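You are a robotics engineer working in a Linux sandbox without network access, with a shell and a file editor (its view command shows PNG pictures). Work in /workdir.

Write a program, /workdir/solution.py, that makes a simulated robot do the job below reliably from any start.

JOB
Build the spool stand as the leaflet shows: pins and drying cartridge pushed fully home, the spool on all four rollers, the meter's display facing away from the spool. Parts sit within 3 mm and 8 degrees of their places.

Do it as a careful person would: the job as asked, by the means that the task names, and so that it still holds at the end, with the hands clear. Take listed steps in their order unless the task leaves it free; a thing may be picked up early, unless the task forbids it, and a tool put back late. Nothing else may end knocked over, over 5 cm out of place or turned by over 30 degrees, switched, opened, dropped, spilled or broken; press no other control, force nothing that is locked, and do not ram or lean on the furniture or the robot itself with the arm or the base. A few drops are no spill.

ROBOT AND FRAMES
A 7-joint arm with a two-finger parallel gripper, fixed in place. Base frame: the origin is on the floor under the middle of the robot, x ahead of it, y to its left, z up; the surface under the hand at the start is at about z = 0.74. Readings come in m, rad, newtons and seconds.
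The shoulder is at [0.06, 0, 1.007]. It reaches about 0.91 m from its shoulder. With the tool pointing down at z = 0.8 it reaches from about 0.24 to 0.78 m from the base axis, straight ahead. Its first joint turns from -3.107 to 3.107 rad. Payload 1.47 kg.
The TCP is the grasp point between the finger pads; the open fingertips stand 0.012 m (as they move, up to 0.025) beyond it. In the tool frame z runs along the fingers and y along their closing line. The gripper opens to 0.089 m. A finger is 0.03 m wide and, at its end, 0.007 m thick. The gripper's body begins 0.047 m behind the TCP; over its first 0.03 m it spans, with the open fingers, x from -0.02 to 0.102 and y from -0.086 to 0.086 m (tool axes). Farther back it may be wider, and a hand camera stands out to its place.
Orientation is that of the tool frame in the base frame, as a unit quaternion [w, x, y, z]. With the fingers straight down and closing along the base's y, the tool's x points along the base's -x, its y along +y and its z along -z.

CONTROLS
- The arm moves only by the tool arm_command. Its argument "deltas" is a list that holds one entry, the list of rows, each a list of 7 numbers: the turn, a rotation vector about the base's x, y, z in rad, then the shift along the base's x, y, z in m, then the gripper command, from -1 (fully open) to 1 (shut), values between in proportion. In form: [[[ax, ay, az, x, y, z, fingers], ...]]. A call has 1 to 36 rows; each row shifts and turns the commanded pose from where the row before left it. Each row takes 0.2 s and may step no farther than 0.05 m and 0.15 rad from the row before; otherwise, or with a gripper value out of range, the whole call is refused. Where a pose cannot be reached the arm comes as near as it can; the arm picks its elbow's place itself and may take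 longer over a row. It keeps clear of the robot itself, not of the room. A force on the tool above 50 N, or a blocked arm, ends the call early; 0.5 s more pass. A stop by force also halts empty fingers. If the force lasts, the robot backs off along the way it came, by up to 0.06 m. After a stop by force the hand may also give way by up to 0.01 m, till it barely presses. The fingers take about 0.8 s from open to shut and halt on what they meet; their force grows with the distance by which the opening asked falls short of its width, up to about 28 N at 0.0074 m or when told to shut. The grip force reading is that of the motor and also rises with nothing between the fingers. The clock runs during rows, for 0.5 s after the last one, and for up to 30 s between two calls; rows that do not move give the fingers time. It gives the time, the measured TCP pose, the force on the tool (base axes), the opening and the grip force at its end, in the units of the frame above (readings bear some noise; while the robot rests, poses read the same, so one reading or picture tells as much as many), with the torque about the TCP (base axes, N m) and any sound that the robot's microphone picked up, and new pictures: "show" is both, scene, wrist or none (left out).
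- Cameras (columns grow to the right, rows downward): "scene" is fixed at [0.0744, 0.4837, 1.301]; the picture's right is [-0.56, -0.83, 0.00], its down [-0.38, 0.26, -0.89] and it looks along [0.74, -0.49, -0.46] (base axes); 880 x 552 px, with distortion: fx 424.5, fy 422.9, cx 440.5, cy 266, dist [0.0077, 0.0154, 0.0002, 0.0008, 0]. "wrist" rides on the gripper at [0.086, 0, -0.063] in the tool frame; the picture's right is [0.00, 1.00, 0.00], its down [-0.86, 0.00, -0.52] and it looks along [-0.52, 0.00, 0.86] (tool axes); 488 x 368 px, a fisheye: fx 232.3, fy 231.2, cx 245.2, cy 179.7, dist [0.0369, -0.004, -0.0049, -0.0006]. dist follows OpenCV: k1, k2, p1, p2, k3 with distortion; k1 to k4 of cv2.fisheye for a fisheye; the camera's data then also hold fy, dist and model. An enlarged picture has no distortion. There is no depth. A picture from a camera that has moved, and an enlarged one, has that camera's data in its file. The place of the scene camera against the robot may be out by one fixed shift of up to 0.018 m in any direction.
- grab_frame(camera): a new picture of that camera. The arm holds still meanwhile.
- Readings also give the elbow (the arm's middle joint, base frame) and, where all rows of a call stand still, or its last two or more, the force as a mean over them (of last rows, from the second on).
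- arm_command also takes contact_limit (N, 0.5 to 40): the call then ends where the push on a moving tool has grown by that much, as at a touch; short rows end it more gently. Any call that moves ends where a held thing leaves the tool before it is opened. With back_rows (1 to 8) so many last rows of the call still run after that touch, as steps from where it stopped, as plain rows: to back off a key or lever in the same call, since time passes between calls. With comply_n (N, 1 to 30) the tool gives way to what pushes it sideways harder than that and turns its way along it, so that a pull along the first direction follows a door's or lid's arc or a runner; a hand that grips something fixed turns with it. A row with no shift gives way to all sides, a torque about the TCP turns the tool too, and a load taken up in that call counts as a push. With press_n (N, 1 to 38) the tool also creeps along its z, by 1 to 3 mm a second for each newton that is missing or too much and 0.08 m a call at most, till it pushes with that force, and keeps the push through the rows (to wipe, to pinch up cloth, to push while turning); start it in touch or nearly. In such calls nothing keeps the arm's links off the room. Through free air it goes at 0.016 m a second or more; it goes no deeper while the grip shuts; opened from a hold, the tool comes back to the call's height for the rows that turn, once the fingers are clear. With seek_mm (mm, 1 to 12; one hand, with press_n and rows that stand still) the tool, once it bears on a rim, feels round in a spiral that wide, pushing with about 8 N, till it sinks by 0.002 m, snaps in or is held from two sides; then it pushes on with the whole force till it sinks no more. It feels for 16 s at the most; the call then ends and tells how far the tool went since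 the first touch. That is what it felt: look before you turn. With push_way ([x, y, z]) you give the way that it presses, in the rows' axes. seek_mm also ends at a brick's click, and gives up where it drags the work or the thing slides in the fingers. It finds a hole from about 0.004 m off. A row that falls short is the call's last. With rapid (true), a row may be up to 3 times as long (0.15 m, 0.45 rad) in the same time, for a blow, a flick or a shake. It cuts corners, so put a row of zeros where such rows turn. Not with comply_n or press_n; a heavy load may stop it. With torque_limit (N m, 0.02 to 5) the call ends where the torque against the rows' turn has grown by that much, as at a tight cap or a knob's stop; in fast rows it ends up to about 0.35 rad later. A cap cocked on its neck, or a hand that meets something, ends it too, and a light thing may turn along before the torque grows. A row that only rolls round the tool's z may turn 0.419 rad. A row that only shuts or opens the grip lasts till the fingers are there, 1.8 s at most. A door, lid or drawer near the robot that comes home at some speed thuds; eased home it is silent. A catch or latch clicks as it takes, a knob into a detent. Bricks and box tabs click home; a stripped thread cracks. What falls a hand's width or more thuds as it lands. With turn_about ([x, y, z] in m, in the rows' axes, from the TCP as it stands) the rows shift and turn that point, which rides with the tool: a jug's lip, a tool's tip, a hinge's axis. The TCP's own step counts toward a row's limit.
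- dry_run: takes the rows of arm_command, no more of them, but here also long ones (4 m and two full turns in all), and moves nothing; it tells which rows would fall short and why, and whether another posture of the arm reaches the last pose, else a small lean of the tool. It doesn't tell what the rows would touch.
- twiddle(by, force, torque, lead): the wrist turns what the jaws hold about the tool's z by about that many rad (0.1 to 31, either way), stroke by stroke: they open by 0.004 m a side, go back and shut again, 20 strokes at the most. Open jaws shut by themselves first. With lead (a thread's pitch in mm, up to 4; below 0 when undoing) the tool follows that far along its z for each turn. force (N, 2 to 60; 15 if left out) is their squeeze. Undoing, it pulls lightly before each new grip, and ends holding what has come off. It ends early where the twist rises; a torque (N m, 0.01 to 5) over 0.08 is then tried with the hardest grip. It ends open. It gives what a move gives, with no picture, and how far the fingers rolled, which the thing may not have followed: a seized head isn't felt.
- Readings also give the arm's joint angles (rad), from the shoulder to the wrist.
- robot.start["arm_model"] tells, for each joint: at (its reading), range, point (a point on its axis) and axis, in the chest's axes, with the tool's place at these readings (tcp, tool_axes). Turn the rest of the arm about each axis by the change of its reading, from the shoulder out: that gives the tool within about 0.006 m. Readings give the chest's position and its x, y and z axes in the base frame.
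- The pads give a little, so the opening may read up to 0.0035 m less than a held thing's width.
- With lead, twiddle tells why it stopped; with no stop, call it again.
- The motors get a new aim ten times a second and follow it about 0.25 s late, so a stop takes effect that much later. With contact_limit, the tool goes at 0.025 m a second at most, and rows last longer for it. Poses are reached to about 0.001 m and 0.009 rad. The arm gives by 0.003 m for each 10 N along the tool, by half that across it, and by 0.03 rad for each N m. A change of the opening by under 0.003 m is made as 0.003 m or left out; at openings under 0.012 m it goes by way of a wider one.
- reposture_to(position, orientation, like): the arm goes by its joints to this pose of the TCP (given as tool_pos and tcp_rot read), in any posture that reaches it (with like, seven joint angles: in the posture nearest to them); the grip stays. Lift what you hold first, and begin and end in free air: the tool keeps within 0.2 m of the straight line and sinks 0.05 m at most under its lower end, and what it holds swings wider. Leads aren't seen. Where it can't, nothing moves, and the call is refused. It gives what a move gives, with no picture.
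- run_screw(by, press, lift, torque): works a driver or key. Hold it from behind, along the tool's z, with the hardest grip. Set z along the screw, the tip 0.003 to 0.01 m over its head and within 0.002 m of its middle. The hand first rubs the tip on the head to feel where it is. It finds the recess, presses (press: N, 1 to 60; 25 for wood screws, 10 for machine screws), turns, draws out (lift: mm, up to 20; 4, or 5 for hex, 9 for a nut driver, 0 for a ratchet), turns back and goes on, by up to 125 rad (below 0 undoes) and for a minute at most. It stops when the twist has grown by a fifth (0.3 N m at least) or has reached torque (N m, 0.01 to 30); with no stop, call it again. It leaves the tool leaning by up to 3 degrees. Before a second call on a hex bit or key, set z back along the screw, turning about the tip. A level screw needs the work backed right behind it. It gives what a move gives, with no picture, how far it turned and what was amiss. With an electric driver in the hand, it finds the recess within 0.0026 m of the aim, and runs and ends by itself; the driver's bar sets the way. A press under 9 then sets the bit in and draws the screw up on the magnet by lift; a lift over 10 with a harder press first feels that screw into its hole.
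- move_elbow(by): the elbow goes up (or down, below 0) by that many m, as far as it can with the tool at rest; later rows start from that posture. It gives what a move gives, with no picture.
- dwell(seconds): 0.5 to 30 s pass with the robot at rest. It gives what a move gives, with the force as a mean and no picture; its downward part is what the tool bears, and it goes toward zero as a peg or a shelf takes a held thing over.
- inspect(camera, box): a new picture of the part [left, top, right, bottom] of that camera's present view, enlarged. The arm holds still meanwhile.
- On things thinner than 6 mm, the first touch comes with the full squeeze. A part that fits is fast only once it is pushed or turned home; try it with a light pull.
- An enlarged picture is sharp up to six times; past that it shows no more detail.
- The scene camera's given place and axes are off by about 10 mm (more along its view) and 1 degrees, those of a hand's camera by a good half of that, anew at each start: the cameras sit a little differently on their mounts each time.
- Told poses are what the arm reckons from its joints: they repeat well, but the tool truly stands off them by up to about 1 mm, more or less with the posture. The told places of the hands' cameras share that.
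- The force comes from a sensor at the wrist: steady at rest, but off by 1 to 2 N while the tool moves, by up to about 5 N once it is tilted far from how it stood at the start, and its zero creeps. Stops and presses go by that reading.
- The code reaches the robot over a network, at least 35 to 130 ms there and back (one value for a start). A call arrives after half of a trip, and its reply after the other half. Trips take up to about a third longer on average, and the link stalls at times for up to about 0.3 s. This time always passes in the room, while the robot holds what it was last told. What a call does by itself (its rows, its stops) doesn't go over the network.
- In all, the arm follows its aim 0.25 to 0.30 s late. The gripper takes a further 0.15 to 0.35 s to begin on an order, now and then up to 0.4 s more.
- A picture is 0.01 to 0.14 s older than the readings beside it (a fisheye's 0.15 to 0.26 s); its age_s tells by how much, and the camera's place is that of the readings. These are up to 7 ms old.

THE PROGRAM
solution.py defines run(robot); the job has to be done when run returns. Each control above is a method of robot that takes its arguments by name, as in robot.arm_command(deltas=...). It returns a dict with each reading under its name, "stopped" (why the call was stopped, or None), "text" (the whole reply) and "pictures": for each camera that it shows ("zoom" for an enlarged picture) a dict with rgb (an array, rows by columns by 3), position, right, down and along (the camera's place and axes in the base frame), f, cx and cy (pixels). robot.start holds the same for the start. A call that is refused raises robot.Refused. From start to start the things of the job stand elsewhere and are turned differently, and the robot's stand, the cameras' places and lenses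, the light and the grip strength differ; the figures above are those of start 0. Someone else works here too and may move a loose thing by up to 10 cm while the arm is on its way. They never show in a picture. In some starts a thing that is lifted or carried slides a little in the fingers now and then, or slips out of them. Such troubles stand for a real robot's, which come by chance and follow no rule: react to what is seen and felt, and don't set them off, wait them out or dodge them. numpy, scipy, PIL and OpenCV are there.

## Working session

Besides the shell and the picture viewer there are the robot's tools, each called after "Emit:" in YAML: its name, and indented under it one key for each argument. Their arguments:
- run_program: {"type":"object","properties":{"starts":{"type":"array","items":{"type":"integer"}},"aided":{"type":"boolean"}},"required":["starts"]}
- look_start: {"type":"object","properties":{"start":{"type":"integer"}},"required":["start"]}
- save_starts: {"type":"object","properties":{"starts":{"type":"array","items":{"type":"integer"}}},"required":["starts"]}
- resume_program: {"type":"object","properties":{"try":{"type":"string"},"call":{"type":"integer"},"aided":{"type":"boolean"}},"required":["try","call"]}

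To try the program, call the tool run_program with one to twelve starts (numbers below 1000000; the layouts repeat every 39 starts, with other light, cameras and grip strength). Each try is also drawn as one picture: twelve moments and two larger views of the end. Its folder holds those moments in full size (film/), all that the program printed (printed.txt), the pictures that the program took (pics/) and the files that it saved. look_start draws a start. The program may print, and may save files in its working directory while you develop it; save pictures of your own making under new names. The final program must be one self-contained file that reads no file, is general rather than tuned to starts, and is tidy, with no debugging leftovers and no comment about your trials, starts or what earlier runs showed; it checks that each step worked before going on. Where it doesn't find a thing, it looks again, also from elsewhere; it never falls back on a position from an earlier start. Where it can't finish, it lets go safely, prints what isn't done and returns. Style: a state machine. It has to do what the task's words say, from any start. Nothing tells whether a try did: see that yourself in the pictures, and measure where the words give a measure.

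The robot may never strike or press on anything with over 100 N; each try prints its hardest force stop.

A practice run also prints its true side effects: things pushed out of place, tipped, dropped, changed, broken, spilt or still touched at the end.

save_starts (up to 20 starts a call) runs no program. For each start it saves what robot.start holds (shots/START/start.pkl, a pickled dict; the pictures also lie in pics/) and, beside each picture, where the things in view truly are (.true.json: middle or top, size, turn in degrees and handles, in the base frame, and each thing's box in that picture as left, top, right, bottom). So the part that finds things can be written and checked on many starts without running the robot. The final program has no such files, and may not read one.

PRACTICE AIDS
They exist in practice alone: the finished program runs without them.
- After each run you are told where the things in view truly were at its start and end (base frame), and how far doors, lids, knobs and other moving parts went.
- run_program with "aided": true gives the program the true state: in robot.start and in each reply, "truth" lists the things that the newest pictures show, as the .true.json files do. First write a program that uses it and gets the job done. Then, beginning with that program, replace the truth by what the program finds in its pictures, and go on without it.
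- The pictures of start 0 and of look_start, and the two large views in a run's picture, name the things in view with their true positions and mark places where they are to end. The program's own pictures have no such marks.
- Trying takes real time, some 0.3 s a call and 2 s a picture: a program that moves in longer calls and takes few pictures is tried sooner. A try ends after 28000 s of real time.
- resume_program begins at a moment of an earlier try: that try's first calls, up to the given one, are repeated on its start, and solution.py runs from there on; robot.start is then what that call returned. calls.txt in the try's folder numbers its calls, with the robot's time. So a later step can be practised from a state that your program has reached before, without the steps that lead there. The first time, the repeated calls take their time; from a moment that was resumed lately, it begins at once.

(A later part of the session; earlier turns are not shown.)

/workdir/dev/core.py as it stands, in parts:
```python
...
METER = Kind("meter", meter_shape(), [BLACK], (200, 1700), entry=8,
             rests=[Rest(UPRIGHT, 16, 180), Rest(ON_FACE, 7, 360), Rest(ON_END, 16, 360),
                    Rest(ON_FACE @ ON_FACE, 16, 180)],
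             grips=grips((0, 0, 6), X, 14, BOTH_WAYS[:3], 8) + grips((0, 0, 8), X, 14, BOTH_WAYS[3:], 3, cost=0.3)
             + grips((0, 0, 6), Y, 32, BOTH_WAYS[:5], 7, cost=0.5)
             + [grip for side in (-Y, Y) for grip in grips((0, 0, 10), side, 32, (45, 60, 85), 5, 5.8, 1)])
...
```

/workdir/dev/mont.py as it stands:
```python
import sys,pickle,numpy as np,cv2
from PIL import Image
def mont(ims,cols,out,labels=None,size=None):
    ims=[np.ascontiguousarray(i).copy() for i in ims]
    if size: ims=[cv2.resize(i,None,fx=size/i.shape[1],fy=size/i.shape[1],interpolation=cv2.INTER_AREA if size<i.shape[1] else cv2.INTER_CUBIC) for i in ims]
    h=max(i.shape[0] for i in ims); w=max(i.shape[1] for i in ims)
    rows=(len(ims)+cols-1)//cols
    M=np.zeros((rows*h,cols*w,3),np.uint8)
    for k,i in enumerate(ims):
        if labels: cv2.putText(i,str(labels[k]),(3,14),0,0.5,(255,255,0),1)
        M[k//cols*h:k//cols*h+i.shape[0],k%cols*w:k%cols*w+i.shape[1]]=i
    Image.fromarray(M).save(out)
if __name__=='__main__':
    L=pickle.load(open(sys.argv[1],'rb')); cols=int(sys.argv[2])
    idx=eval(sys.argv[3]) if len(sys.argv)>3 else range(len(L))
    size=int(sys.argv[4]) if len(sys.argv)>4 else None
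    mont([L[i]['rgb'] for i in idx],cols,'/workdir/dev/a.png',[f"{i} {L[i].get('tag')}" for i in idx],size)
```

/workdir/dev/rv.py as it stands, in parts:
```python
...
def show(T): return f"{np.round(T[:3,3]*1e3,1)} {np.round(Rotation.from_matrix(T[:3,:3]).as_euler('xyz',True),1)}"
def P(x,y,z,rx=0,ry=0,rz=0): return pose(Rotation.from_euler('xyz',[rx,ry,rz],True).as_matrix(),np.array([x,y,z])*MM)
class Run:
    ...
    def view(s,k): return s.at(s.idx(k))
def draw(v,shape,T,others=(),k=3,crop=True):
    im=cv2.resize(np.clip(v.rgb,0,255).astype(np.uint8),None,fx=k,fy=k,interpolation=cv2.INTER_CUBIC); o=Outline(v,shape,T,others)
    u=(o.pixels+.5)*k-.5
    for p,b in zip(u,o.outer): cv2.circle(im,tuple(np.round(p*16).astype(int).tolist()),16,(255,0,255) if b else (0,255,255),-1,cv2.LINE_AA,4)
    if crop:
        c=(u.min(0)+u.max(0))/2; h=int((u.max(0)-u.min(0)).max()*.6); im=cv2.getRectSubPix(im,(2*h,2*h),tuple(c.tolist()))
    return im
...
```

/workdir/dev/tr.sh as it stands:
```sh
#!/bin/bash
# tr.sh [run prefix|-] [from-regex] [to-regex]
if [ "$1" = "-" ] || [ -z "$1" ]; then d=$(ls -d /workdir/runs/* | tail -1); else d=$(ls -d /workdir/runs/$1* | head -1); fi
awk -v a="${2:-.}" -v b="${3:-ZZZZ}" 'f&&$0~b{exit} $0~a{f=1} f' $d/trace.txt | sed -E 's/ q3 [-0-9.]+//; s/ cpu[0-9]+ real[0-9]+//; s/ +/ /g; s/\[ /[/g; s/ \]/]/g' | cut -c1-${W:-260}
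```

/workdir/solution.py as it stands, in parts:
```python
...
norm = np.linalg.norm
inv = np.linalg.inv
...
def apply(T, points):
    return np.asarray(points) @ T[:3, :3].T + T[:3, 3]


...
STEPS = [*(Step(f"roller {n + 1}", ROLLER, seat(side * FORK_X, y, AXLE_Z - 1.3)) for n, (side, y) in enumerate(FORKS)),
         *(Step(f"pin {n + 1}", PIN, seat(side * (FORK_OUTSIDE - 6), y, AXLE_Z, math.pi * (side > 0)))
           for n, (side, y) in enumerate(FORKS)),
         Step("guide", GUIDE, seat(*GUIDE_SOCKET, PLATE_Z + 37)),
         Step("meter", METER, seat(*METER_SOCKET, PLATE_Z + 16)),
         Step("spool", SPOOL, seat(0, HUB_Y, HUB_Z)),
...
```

```bash
cd /workdir; W=175 dev/tr.sh 023_start7 "== lower_in meter" "== choose meter";  W=175 dev/tr.sh 023_start7 "== grasp cartridge" | head -80; for r in 023_start2 023_start7; do grep "^==" runs/$r/trace.txt | awk '{print $2}' | sort | uniq -c | awk '{printf "%s:%s ",$2,$1}'; echo; grep "^== report" runs/$r/trace.txt; done
```

```text
== lower_in meter c280 held [-1.5 -0.6 24.6] [-179.5 0.4 179.4]
 c281 t521 3 [282.6 369.2 802.3] e [0.2 -0.1 0.1] 4 F [0.5, 0.5, -0.2] w13.9/18 q7 -1.3 
 c282 t523 10 [283. 369.2 797.6] e [0.6 -0.1 0.] 4 F [0.5, 0.7, 0.3] w13.9/17 q7 -1.3 STOP
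 c283 t524 6 [283. 369.2 797.5] e [0.6 -0.1 -0.1] 4 F [0.6, 0.6, 0.2] w13.9/17 q7 -1.3 STOP
 c284 t527 3 [282.6 368.4 791.2] e [0.2 -0.9 -6.4] 8 F [0.7, 0.7, 0.4] w13.9/17 q7 -1.3 STOP the tool went since the first touch: [-0.0006, -0.0009, -0.0064] stopped in row 3:
 #157 sight_base base [320.3 440.6 740.] [0. 0. -47.6] d [-0.2 0.1 -0. 0.1 0. 32.3] m0.11 s1.00 c1.00 seen0.03 = 1.50
 #158 sight_held meter [283. 366.8 766.6] [0.2 -0.1 -47.9] d [0. -0.1 0. 0.3 -0.3 -0.1] m0.50 s0.88 c0.58 seen0.26 = 1.17
== release meter c285 held [-1.6 -0.6 24.6] [-179.5 0.4 179.4]
 c286 t528 1 [282.5 368.4 791.2] e [-0.1 0. 0.] 0 F [0.3, 0.7, 0.0] w26.1/0 q7 -1.3 
 c287 t530 6 [283. 368.8 841.7] e [0. 0.4 0.5] 3 F [0.2, 0.8, -0.4] w26.1/0 q7 -1.3 
== check meter c287
 #159 sight_base base [320.2 440.6 740.] [0. 0. -47.5] d [-0.1 0. -0. 0.1 -0.2 1.3] m0.28 s0.93 c1.00 seen0.07 = 1.43
 #160 sight_fitted meter [281.4 368.7 768.8] [0.1 0.2 -47.9] d [-0.9 0.8 -4.7 3.8 0.7 -5.9] m1.20 s0.98 c0.68 seen0.95 = 1.32
== grasp cartridge c309
 c310 t573 6 [620.5 388.9 784.3] e [0.2 0.5 -0.6] 9 F [0.6, 0.8, 0.2] w36.0/0 q7 0.9 
 c311 t574 1 [620.8 388.8 784.7] e [0.5 0.4 -0.2] 8 F [0.8, 1.1, 0.2] w23.2/18 q7 0.9 
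 c312 t576 6 [621. 388.1 824.6] e [0.7 -0.3 -0.3] 8 F [0.5, 0.9, -0.3] w23.2/18 q7 0.9 
== carry cartridge c312 held [-33.3 0. 18.7] [-170. -15. -180.]
 c313 t580 13 [404.7 386.7 987.9] e [0.3 -0.4 -0.5] 6 F [0.5, 1.2, -0.3] w23.2/18 q7 1.4 
 c314 t584 4 [405. 387.3 887.8] e [0.6 0.2 -0.6] 6 F [0.7, 0.9, -0.3] w23.2/18 q7 1.3 
 #171 sight_held cartridge [380. 414.6 878.5] [10.1 -0. 132.6] d [0. -0. 0. -2.7 -2.5 1.8] m0.97 s0.73 c0.46 seen0.60 = 0.96
 #172 sight_held cartridge [380.2 414.5 878.6] [10.1 0.3 133.2] d [0.2 -0.1 0.1 18.6 17. 12.5] m0.84 s0.83 c0.48 seen0.63 = 1.07
 #173 sight_fitted spool [338.9 458.3 854.2] [-0. 0.1 -47.5] d [-0.6 0.5 -0.4 1.4 1.3 -0.1] m1.10 s0.60 c0.70 seen0.53 = 0.95
== align cartridge c315 held [-33.1 -0.1 18.6] [-169.8 -15.6 179.3]
 c316 t587 3 [401.6 389.1 862.1] e [0.2 0. -0.4] 6 F [0.7, 0.8, -0.6] w23.2/18 q7 1.3 
 #174 sight_held cartridge [376.9 416.7 853.1] [10.2 0. 132.8] d [-0.1 0.1 -0.1 -2.5 -2.4 2.1] m0.60 s0.74 c0.39 seen0.63 = 0.94
 #175 sight_held cartridge [376.1 417.6 852.3] [10.2 0.8 132.8] d [-0.9 1. -0.9 13.1 12.1 1.5] m0.54 s0.80 c0.39 seen0.63 = 1.00
 #176 sight_held cartridge [375. 418.8 853.8] [10.1 -5.5 132.8] d [-2. 2.2 0.6 -8.5 -7.8 1.2] m0.78 s0.74 c0.43 seen0.62 = 0.95
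 #177 sight_fitted spool [338.9 458.2 854.2] [-0. 0.2 -47.6] d [-0.6 0.4 -0.5 2.4 2.2 -1.6] m1.18 s0.97 c0.93 seen0.35 = 1.43
== slide_in cartridge c317 held [-33.2 -0.1 18.7] [-169.8 -15.8 179.1]
 c318 t589 2 [400. 390.6 862.] e [0.6 -0.3 -0.3] 4 F [0.5, 0.6, -0.2] w23.2/18 q7 1.3 
 c319 t591 5 [391.1 401.1 861.9] e [0.5 0.6 -0.4] 5 F [0.4, 0.5, -0.2] w23.2/18 q7 1.3 
 #178 sight_fitted spool [338.5 458.5 854.3] [-0. 0.2 -47.4] d [-0.9 0.8 -0.4 2.3 2.1 1.] m1.38 s0.98 c0.94 seen0.42 = 1.45
 #179 sight_held cartridge [366.5 429. 853.3] [10.3 -0.5 132.4] d [-0. 0.1 0. 0.4 0.3 0.1] m0.85 s0.82 c0.43 seen0.56 = 1.03
 c321 t593 8 [373.8 419.8 861.9] e [0.3 0.5 -0.6] 5 F [0.8, 0.6, -0.2] w23.2/19 q7 1.4 
 #180 sight_fitted spool [338.9 458.8 854.5] [-0. -0.2 -47.6] d [-0.6 1.1 -0.2 -2.4 -2.2 -0.9] m0.68 s1.00 c0.96 seen0.21 = 1.48
 #181 sight_held cartridge [349.2 447.8 853.2] [10.2 -0.4 132.3] d [-0. 0. -0. -0.1 -0.1 0.1] m0.95 s0.89 c0.35 seen0.56 = 1.07
 c323 t595 3 [371.7 423.1 862.9] e [1.3 -0.1 -0.1] 10 F [1.4, -0.6, 0.0] w23.2/18 q7 1.4 
 #182 sight_fitted spool [338.3 459.1 854.9] [-0. -0.1 -47.6] d [-1.1 1.3 0.3 -1.2 -1.1 -2.2] m0.54 s1.00 c0.98 seen0.17 = 1.49
 #183 sight_held cartridge [347.1 451.1 854.1] [10.2 -0.3 132.3] d [-0. 0. -0. -0.5 -0.5 0.2] m0.93 s0.90 c0.38 seen0.56 = 1.09
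== release cartridge c324 held [-33.4 -0.1 18.8] [-169.8 -15.8 179.1]
 c325 t596 1 [370.7 423.9 862.9] e [0.3 0.7 -0.1] 10 F [0.8, 0.7, 0.4] w36.5/0 q7 1.4 
 c326 t598 6 [379.6 413. 910.7] e [0.3 -0.2 -0.5] 8 F [0.5, 0.7, -0.2] w36.5/0 q7 1.4 
== check cartridge c326
 #184 sight_fitted spool [338.3 458.2 854.6] [-0. -0.6 -47.3] d [-1.2 0.5 -0. -7.2 -6.6 3.2] m0.45 s1.00 c0.95 seen0.14 = 1.48
 #185 sight_fitted cartridge [346.2 449. 852.7] [0. -0.5 132.4] d [-3.8 3.6 -1.5 13.7 12.5 -4.5] m0.69 s0.94 c0.39 seen0.72 = 1.13
== press_home cartridge c327
 c328 t600 1 [379.7 413.1 911.] e [0.4 -0.1 -0.2] 10 F [0.6, 0.7, -0.1] w54.5/0 q7 1.4 
== check cartridge c328
 #186 sight_fitted spool [338.5 459.3 855.1] [-0. -0.4 -47.5] d [-1. 1.5 0.4 -5.4 -5. -0.2] m0.46 s0.98 c0.91 seen0.17 = 1.43
 #187 sight_fitted cartridge [346.3 450.4 853.2] [0. -0.2 132.4] d [0.2 -0.5 -1.3 8.5 7.8 -0.9] m1.02 s0.93 c0.40 seen0.84 = 1.13
== choose cartridge c329
== review None c329
 c330 t603 14 [360.2 396.4 995.5] e [0.3 0.7 -0.7] 3 F [0.4, 0.9, 0.0] w54.5/0 q7 1.0 
 #188 sight_base base [321.3 440.6 740.] [0. 0. -47.6] d [0.3 -0.2 0. 0. 0. -1.2] m1.10 s0.75 c1.00 seen0.35 = 1.25
 #189 sight_fitted roller [296.4 445.7 782.2] [0. 0. -47.6] d [0. 0. 0. 0. 0. 0.] m0.00 s0.00 c0.00 seen0.00 = 0.00
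 #190 sight_fitted roller [323.8 415.8 782.4] [0. 0. -47.6] d [-0.3 0.4 0.1 0. 0. -0.7] m1.27 s0.63 c0.61 seen0.56 = 0.94
 #191 sight_fitted roller [355.4 499.6 782.2] [0. 0. -47.6] d [0. 0. 0. 0. 0. 0.] m0.00 s0.00 c0.00 seen0.00 = 0.00
 #192 sight_fitted roller [383.7 468.7 787.9] [0. 0. -47.6] d [0.6 -0.7 -0.3 0.3 0.3 -0.7] m1.29 s0.84 c0.69 seen0.60 = 1.19
 #193 sight_fitted pin [292. 450.5 783.5] [0. 0. -47.6] d [0. 0. 0. 0. 0. 0.] m0.00 s0.00 c0.00 seen0.00 = 0.00
 #194 sight_fitted pin [328.5 410.5 783.5] [-0. -0. 132.5] d [0.1 -0.1 -0. 0. 0. 1.6] m1.76 s0.96 c0.97 seen0.69 = 1.44
 #195 sight_fitted pin [351. 504.4 783.5] [0. 0. -47.6] d [0. 0. 0. 0. 0. 0.] m0.00 s0.00 c0.00 seen0.00 = 0.00
 #196 sight_fitted pin [387.6 464.4 783.5] [-0. 0. 132.4] d [0.1 -0.1 0. -0.4 -0.4 -0.1] m1.79 s0.96 c0.98 seen0.69 = 1.45
 #197 sight_fitted guide [244.5 411.1 788.3] [-0. 0.1 -47.5] d [0.3 0.3 -0.2 0.3 1.1 0.6] m1.43 s0.95 c0.73 seen0.56 = 1.32
 #198 sight_fitted meter [283.1 368.2 767.6] [-0.1 -0. -47.6] d [-0.3 0.1 0.1 -1.2 0.8 -0.3] m1.03 s0.90 c0.33 seen0.90 = 1.07
 #199 sight_fitted spool [338.1 459.4 853.8] [0. -0.1 -47.6] d [-1.6 1.9 -0.9 -1.7 -1.6 -1.] m1.25 s0.86 c0.75 seen0.83 = 1.23
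 #200 sight_fitted cartridge [346.7 450.1 854.5] [-0. 0.1 132.3] d [0.2 -0.5 -0.1 4. 3.7 -1.9] m1.12 s0.93 c0.38 seen0.71 = 1.12
 c332 t610 19 [296.1 505.5 995.5] e [0.1 0.4 -0.7] 7 F [0.4, 0.7, 0.1] w54.5/0 q7 -0.8 
 c333 t610 2 [295.9 505.5 992.3] e [-0.1 0.4 -0.8] 7 F [0.4, 0.7, 0.2] w54.5/0 q7 -0.8 
 #201 sight_base base [320.8 440.5 739.9] [0. -0. -47.5] d [-0.5 -0.2 -0.1 -0.1 -0.1 1.4] m1.13 s0.80 c0.98 seen0.36 = 1.29
 #202 sight_fitted roller [295.5 445.6 782.] [0. -0. -47.4] d [-0.4 0.1 -0.1 -0.4 -0.4 1.] m0.89 s0.84 c0.25 seen0.52 = 0.97
 #203 sight_fitted roller [354.8 500. 782.] [0. -0. -47.5] d [0. 0.5 -0.2 -0.2 -0.2 0.1] m1.20 s0.90 c0.62 seen0.55 = 1.21
 #204 sight_fitted roller [382.5 469.3 782.1] [0. -0. -47.5] d [0. 0. 0. 0. 0. 0.] m0.00 s0.00 c0.00 seen0.00 = 0.00
 #205 sight_fitted pin [291. 450.8 783.4] [0. -0.1 -47.6] d [-0.5 0.5 -0. -0.8 -0.7 -1.6] m1.68 s0.95 c0.92 seen0.70 = 1.41
 #206 sight_fitted pin [349.9 504.9 783.4] [0. 0. -47.5] d [-0.5 0.6 -0. 0.1 0.1 0.3] m1.77 s0.91 c0.98 seen0.69 = 1.40
 c335 t617 25 [355.1 381.2 992.5] e [0.3 0.5 -0.6] 9 F [0.5, 0.8, 0.0] w54.5/0 q7 2.0 
 #207 sight_base base [320.8 440.3 740.] [-0. 0. -47.4] d [0.1 -0.2 -0. 0. 0.1 1.5] m1.29 s0.84 c1.00 seen0.41 = 1.34
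 #208 sight_fitted roller [382.5 469.5 782.4] [-0. 0. -47.4] d [-0. 0.3 0.2 0. 0. -0.4] m1.36 s0.83 c0.70 seen0.56 = 1.18
== park None c336
 c337 t618 2 [355.4 381.4 999.8] e [0.6 0.7 -0.2] 8 F [0.5, 1.0, 0.1] w54.5/0 q7 2.0 
== report None c337
align:13 calibrate:1 carry:13 check:13 choose:14 grasp:13 locate:1 lower_in:8 park:1 reach:13 release:13 report:1 review:1 slide_in:5 survey:1 
== report None c316 cpu67 real606
align:14 calibrate:1 carry:14 check:15 choose:13 grasp:12 locate:1 lower_in:7 park:1 press_home:3 reach:12 release:12 report:1 review:1 slide_in:7 survey:1 
== report None c337 cpu74 real656
```

View /workdir/runs/023_start7/film.png

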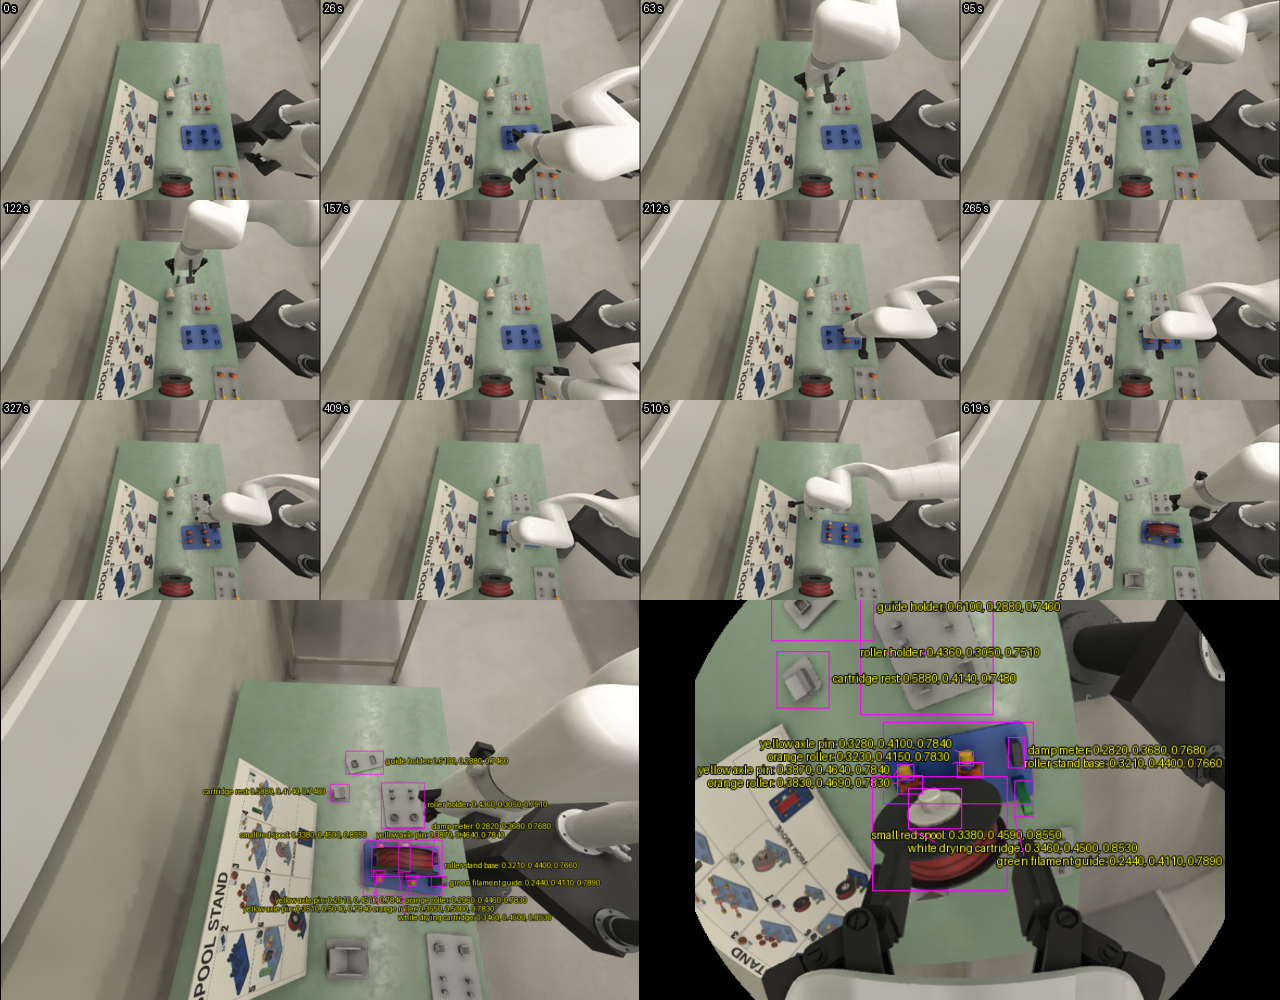

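```bash
cd /workdir; cp solution.py dev/sol_023.py; cat > dev/pins.py <<'E'
import sys,re,glob; sys.path.insert(0,'/workdir/dev')
from rv import *
for d in sorted(sum((glob.glob('/workdir/runs/%s*'%a) for a in sys.argv[1:]),[])):
    st=None; out=''; B=B0=Tp=None
    for l in open(d+'/trace.txt'):
        m=re.match(r'== (\w+) (pin \d|\S+)',l)
        if m:
            if m[1]=='align' and m[2].startswith('pin'): out+='\n'+d[-10:]+' '+m[2]+':'; B0=None
            if m[1]=='press_home' and m[2].startswith('pin'): out+=' PRESS'
            st=m.groups(); continue
        m=re.match(r'\s+#\d+ sight_(base|held|fitted) (base|pin) \[([^]]*)\] \[([^]]*)\]',l)
        if m and st and st[1].startswith('pin') and st[0] in('align','slide_in','check'):
            T=P(*map(float,m[3].split()),*map(float,m[4].split()))
            if m[2]=='base': B=T; B0=B if B0 is None else B0
            else: Tp=T
            if (st[0]=='align')==(m[2]=='base'):
                G=B@[s for s in STEPS if s.name==st[1]][0].seat; tip=apply(inv(G),apply(Tp,[.019,0,0]))*1e3-[19,0,0]
                out+=' [%.1f %+.1f %+.1f|%.1f]'%(-tip[0],tip[1],tip[2],norm((G-B0@[s for s in STEPS if s.name==st[1]][0].seat)[:3,3])*1e3)
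    print(out)
E
python3 dev/pins.py 021 022_start5 023
```

```text
021_start0 pin 1: [29.4 -0.2 +0.1|0.0] [14.4 +0.0 -0.1|0.6] [4.1 -0.3 +0.1|1.7] [-0.0 +0.1 +0.1|1.7]
021_start0 pin 2: [30.2 +0.0 +0.0|0.0] [15.7 -0.3 -0.1|0.7] [4.4 +0.2 +0.3|1.4] [4.1 +0.1 +0.1|5.1]
021_start0 pin 3: [29.4 -0.6 +0.7|0.0] [19.6 -0.3 +0.2|6.4]
021_start0 pin 3: [29.5 -0.3 +0.4|0.0] [15.7 -0.2 +0.1|1.8] [5.0 +0.2 +0.3|4.3] [0.5 -0.1 +0.3|4.9]
021_start0 pin 4: [30.4 -0.4 -0.0|0.0] [14.6 +0.0 +0.3|0.8] [3.8 -0.5 +0.2|1.0] [0.5 -0.3 +0.4|1.3] [0.3 +0.0 +0.1|1.6]

022_start5 pin 1: [29.9 -0.8 +0.7|0.0] [14.0 +0.4 +0.2|0.2] [3.4 +0.5 -0.0|0.4] [0.1 +0.2 -0.3|0.6] [-0.2 -0.0 +0.1|0.6]
022_start5 pin 2: [29.8 -0.1 +0.1|0.0] [14.4 +0.2 -0.2|0.3] [4.5 -0.2 +0.3|0.6] [0.2 -0.0 +0.1|1.8] [-0.1 -0.0 -0.1|1.8]
022_start5 pin 3: [29.4 +0.8 +0.6|0.0] [14.5 -0.3 +0.4|0.6] [4.1 +0.2 -0.2|0.5] [-0.1 +0.3 -0.1|0.6] [0.0 -0.0 -0.0|1.1]

023_start2 pin 1: [29.6 +0.4 +0.3|0.0] [14.2 +0.4 -0.1|0.4] [4.1 +0.1 -0.1|0.5] [0.0 +0.3 -0.0|1.2] [-0.4 -0.0 +0.0|1.0]
023_start2 pin 2: [30.5 +0.1 -0.5|0.0] [14.2 -0.1 -0.2|0.3] [4.4 -0.2 +0.0|0.2] [0.1 +0.0 -0.1|0.3] [0.5 +0.0 +0.1|0.9]
023_start2 pin 3: [29.3 -0.5 -0.4|0.0] [14.5 +0.3 -0.3|1.2] [3.5 +0.2 -0.3|1.3] [0.5 +0.2 -0.3|2.9] [-0.1 +0.2 +0.0|3.1]
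023_start2 pin 4: [30.3 +0.3 -0.9|0.0] [15.1 -0.1 -0.4|0.5] [4.4 -0.9 +0.0|0.7] [0.4 +0.3 +0.0|1.0] [0.4 +0.0 -0.1|0.6]

023_start7 pin 1: [29.5 -0.5 +0.3|0.0] [13.7 -0.3 -0.2|0.5] [3.2 +0.1 -0.1|0.3] [0.3 -0.2 -0.0|0.3] [0.4 +0.1 -0.0|1.0]
023_start7 pin 2: [30.4 -0.5 -0.1|0.0] [15.6 -0.1 -0.2|0.1] [4.2 +0.4 +0.1|0.1] [0.4 +0.3 -0.0|0.3] [0.4 +0.0 -0.1|0.4]
023_start7 pin 3: [29.4 +0.8 -0.2|0.0] [24.0 -0.6 -0.2|10.3]
023_start7 pin 3: [29.7 +0.6 +0.4|0.0] [23.4 -0.7 +0.3|9.8]
023_start7 pin 3: [29.1 +0.6 +0.0|0.0] [15.9 +0.2 -0.6|2.3] [8.6 +0.2 -0.5|6.7] [7.6 +0.3 -0.1|7.0] PRESS [-0.1 +0.0 -0.0|6.7]
023_start7 pin 4: [30.2 -0.5 -0.4|0.0] [14.4 +0.3 -0.4|0.6] [9.6 +0.2 -0.3|5.7] [5.1 -0.2 -0.1|0.7] PRESS [-0.0 -0.0 -0.1|1.3]
```

```bash
cd /workdir; grep "^== \(grasp\|align\|check\)" runs/023_start2/trace.txt | awk '{printf "%s %s%s %s; ",$2,$3,$4,$5}' | cut -c1-1200; echo; W=175 dev/tr.sh 023_start2 "== lower_in guide" "== reach spool" | cut -c1-170 | head -60
```

```text
grasp roller1 c58; align roller1 c63; check roller1 c71; grasp roller2 c76; align roller2 c81; check roller2 c90; grasp roller3 c95; align roller3 c101; check roller3 c108; grasp roller4 c113; align roller4 c118; check roller4 c125; grasp pin1 c130; align pin1 c136; check pin1 c147; grasp pin2 c152; align pin2 c157; check pin2 c168; grasp pin3 c173; align pin3 c179; check pin3 c190; grasp pin4 c195; align pin4 c201; check pin4 c212; grasp guidec216 cpu54; align guidec222 cpu55; check guidec230 cpu55; grasp meterc235 cpu56; align meterc240 cpu56; check meterc249 cpu57; grasp meterc253 cpu58; align meterc259 cpu58; check meterc268 cpu59; grasp spoolc273 cpu59; align spoolc278 cpu60; check spoolc285 cpu60; grasp cartridgec290 cpu61; align cartridgec296 cpu63; check cartridgec307 cpu64; 

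== lower_in guide c224 held [0.7 -0.1 39.9] [-179.8 -0.9 -0.2]
 c225 t415 3 [250.1 449.3 842.7] e [0.6 -0.1 0.1] 3 F [-0.3, 0.3, 0.0] w11.9/15 q7 -1.2 
 c226 t416 12 [250.1 449.5 838.7] e [0.6 0.1 -0.1] 3 F [-0.3, 0.3, 0.0] w11.9/16 q7 -1.2 STOP
 c227 t419 10 [250.1 449.7 829.2] e [0.6 0.3 -0.1] 5 F [-0.1, -0.1, 0.7] w11.9/16 q7 -1.2 STOP
 #125 sight_base base [323.9 484.5 740.2] [0. 0. -44.2] d [0.1 -0.1 0.2 0.2 -0. -0.6] m1.07 s0.91 c1.00 seen0.31 = 1.41
 #126 sight_held guide [249.3 450.4 789.2] [0.3 0.1 135.9] d [0. -0.1 -0.1 -2.8 4.3 1.5] m0.95 s0.98 c0.35 seen0.76 = 1.15
== release guide c228 held [0.6 -0.2 40.] [-179.5 -0.8 -0.3]
 c229 t421 1 [250.1 449.7 829.1] e [0.6 0.3 -0.2] 3 F [0.0, 0.0, 0.3] w24.5/0 q7 -1.2 
 c230 t422 6 [250.1 449.2 879.1] e [0.2 0.4 -0.2] 5 F [0.0, -0.1, 0.0] w24.5/0 q7 -1.2 
== check guide c230
 #127 sight_base base [323.9 484.6 740.] [0. 0. -44.2] d [-0. 0.1 -0. 0.3 -0.2 0.4] m1.10 s0.90 c0.95 seen0.33 = 1.38
 #128 sight_fitted guide [248.7 450.5 788.1] [-0. 0.1 -44.1] d [0.1 0.2 -0.3 -0. 1.4 1.] m1.48 s0.88 c0.80 seen0.89 = 1.27
== choose guide c231
== reach meter c231
 c232 t424 1 [250.1 449.2 878.9] e [0.2 0.4 -0.4] 3 F [-0.1, 0.0, 0.1] w24.5/0 q7 -1.2 
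 c233 t428 16 [253.8 279.5 878.4] e [0.3 0. -0.9] 3 F [-0.1, 0.1, -0.1] w24.5/0 q7 0.4 
 c234 t430 3 [253.9 279.6 828.9] e [0.4 0.1 -0.1] 4 F [-0.3, 0.3, 0.3] w24.5/0 q7 0.4 
 #129 refit meter [253.3 279.5 755.7] [-0. 0. 32.6] d [-0.3 0.1 -0. -0.2 0.2 -70.9] m0.87 s0.88 c0.94 seen1.00 = 1.34
== grasp meter c235
 c236 t434 6 [253.5 279.8 778.8] e [0.3 0.3 -0.2] 5 F [-0.1, 0.5, 0.2] w24.5/0 q7 0.4 
 c237 t435 1 [253.4 279.7 778.7] e [0.2 0.2 -0.3] 5 F [-0.3, 0.5, 0.3] w13.9/16 q7 0.4 
 c238 t437 6 [253.4 279.5 818.8] e [0.2 0. -0.2] 5 F [0.2, 0.1, 0.0] w13.9/16 q7 0.4 
== carry meter c238 held [0. -0. 23.2] [180. 0. 0.]
 c239 t440 12 [290.6 410.4 823.7] e [0.3 0.5 0.] 7 F [-0.1, 0.2, 0.1] w13.9/16 q7 1.8 
 #130 sight_held meter [290.5 410.6 800.8] [-0. 0.2 -44.] d [-0.1 0.1 0.4 -1.4 -0.5 0.9] m1.18 s0.87 c0.69 seen0.69 = 1.21
 #131 sight_base base [324. 484.9 740.1] [-0. -0. -44.2] d [0.1 0.3 0.1 -0.2 -0.1 0.1] m1.32 s0.89 c0.99 seen0.39 = 1.39
== align meter c240 held [-0.2 -0.1 22.9] [180. 0.1 -0.1]
 c241 t442 3 [290.8 411. 802.7] e [0.3 1. -0.9] 8 F [-0.3, 0.2, 0.4] w13.9/16 q7 1.8 
 #132 sight_held meter [290.5 411.4 779.8] [-0. 0.3 -43.8] d [-0.2 0.2 -0. 1.5 1.5 1.8] m1.08 s0.86 c0.91 seen0.68 = 1.32
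 #133 sight_base base [323.8 484.9 740.] [-0. -0. -44.2] d [-0.2 0. -0. -0.1 -0. -0.2] m0.72 s0.92 c1.00 seen0.22 = 1.42
== lower_in meter c242 held [-0.4 -0.1 22.9] [180. -0. -0.2]
 c243 t443 3 [290.7 410. 800.5] e [0.3 0.1 0.1] 9 F [-0.5, 0.3, -0.3] w13.9/16 q7 1.8 
 c244 t445 9 [290.7 410.1 797.] e [0.3 0.2 -0.1] 9 F [-0.6, 0.3, 0.2] w13.9/16 q7 1.8 STOP
 c245 t446 7 [290.6 410.1 797.] e [0.2 0.2 -0.1] 9 F [-0.3, 0.5, 0.1] w13.9/16 q7 1.8 STOP
 c246 t449 3 [290.2 409.8 790.5] e [-0.2 -0.1 -6.6] 7 F [-0.3, 0.1, 0.9] w13.9/16 q7 1.9 STOP the tool went since the first touch: [-0.0004, -0.0007, -0.0064] stopped in 
 #134 sight_base base [323.8 484.7 740.1] [-0. -0. -44.2] d [0. -0.2 0.1 -0.6 0.1 -0.2] m0.51 s0.98 c1.00 seen0.15 = 1.48
 #135 sight_held meter [289.8 410.2 767.5] [-0.1 0.1 -44.8] d [-0.1 0.1 -0. 0.2 -0.6 -0.4] m1.32 s0.99 c0.97 seen0.61 = 1.47
== release meter c247 held [-0.5 -0. 23.] [180. -0. -0.1]
 c248 t451 1 [290.2 410.1 790.4] e [0. 0.3 -0.1] 2 F [-0.3, 0.3, 0.2] w25.8/0 q7 1.9 
 c249 t452 6 [290.4 409.8 840.8] e [0.2 0. 0.3] 2 F [-0.1, 0.5, -0.1] w25.8/0 q7 1.9 
== check meter c249
 #136 sight_base base [323.8 484.2 740.1] [-0. -0. -44.2] d [0. -0.5 0.1 -0.4 0.3 -0.2] m0.56 s0.97 c1.00 seen0.17 = 1.47
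 #137 sight_fitted meter [291.1 408.6 769.5] [-0.1 -0.9 -44.8] d [1. -0.9 1.8 -11.3 -11. -9.6] m1.52 s0.95 c0.86 seen0.95 = 1.38
== choose meter c250
== reach meter c250
 c251 t454 1 [290.3 409.8 840.5] e [0.1 0. 0.] 2 F [-0.1, 0.4, -0.1] w25.8/0 q7 1.9 
 c252 t455 3 [290.4 409.9 842.9] e [0. 0.4 0.2] 3 F [0.0, 0.3, 0.4] w25.8/0 q7 1.9 
 #138 refit meter [291.3 408.7 769.9] [0. -1.1 -44.8] d [0.2 0.1 0.4 -1.8 -3.3 -1.1] m1.48 s0.97 c0.84 seen0.95 = 1.39
== grasp meter c253
 c254 t458 5 [290.9 409.5 793.3] e [-0.1 0.5 0.2] 6 F [-0.3, -0.3, 0.1] w25.8/0 q7 1.9 
 c255 t460 1 [291.3 409.2 793.4] e [0.3 0.2 0.3] 2 F [-0.1, 0.3, 0.1] w13.9/15 q7 1.9 
 c256 t462 6 [291.1 409.3 833.] e [0.1 0.3 -0.1] 2 F [-0.3, 0.2, -0.2] w13.9/15 q7 1.9 
== carry meter c256 held [0. 0. 23.2] [180. 0. 0.]
 c257 t463 3 [290.4 409.3 833.2] e [0.2 -0.2 0.1] 4 F [-0.3, 0.5, 0.2] w13.9/15 q7 1.9 
 c258 t464 2 [290.4 409.6 823.9] e [0.2 0.1 0.] 3 F [-0.3, 0.5, 0.1] w13.9/15 q7 1.9 
 #139 sight_held meter [290.5 409.5 800.1] [-0.1 -0. -44.4] d [0.2 -0.1 -0.6 -2. 0.3 0.6] m0.91 s0.77 c0.44 seen0.70 = 0.99
 #140 sight_held meter [288.6 411.6 798.] [-0.5 1.2 -44.5] d [-1.8 2. -2.7 -16.1 -5. -1.2] m0.80 s0.97 c0.87 seen0.78 = 1.40
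 #141 sight_base base [323.8 484.7 740.] [-0. -0. -44.2] d [0. 0.5 0. -0.5 -0. -35.5] m1.04 s0.92 c0.99 seen0.39 = 1.42
== align meter c259 held [-2.7 -0.1 25.9] [179.5 -1.1 0.1]
 c260 t466 3 [291.6 408.6 806.5] e [0.1 0.3 0.] 7 F [0.0, 0.5, -0.1] w13.9/15 q7 1.9 
```

```bash
cd /workdir; cat > /tmp/v.py <<'E'
import sys; sys.path.insert(0,'/workdir/dev')
from rv import *
r=Run('023_start2'); B=P(323.8,484.5,740,0,0,-44.2)
def br(i): return np.clip((i/255.)**.55*255,0,255).astype(np.uint8)
G=B@STEPS[9].seat; print(show(G))
ims=[br(draw(r.view(137),METER.shape,G,k=4)),br(draw(r.view(129),METER.shape,P(253.3,279.5,756,0,0,32.6),k=3)),br(draw(r.view(133),METER.shape,P(290.5,411.4,779.8,0,.3,-43.8),k=4))]
k=[i for i,e in enumerate(pickle.load(open(r.d+'/ims.pkl','rb'))) if e[0].startswith('meter')][:2]
ims+=[br(draw(r.view(i),METER.shape,P(253.3,279.5,756,0,0,32.6),k=4)) for i in k]
mont(ims,3,'/workdir/dev/a.png',list('abcde'),480)
E
python3 /tmp/v.py
```

```text
[290.2 409.8 767.5] [  0.    0.  -44.2]
```

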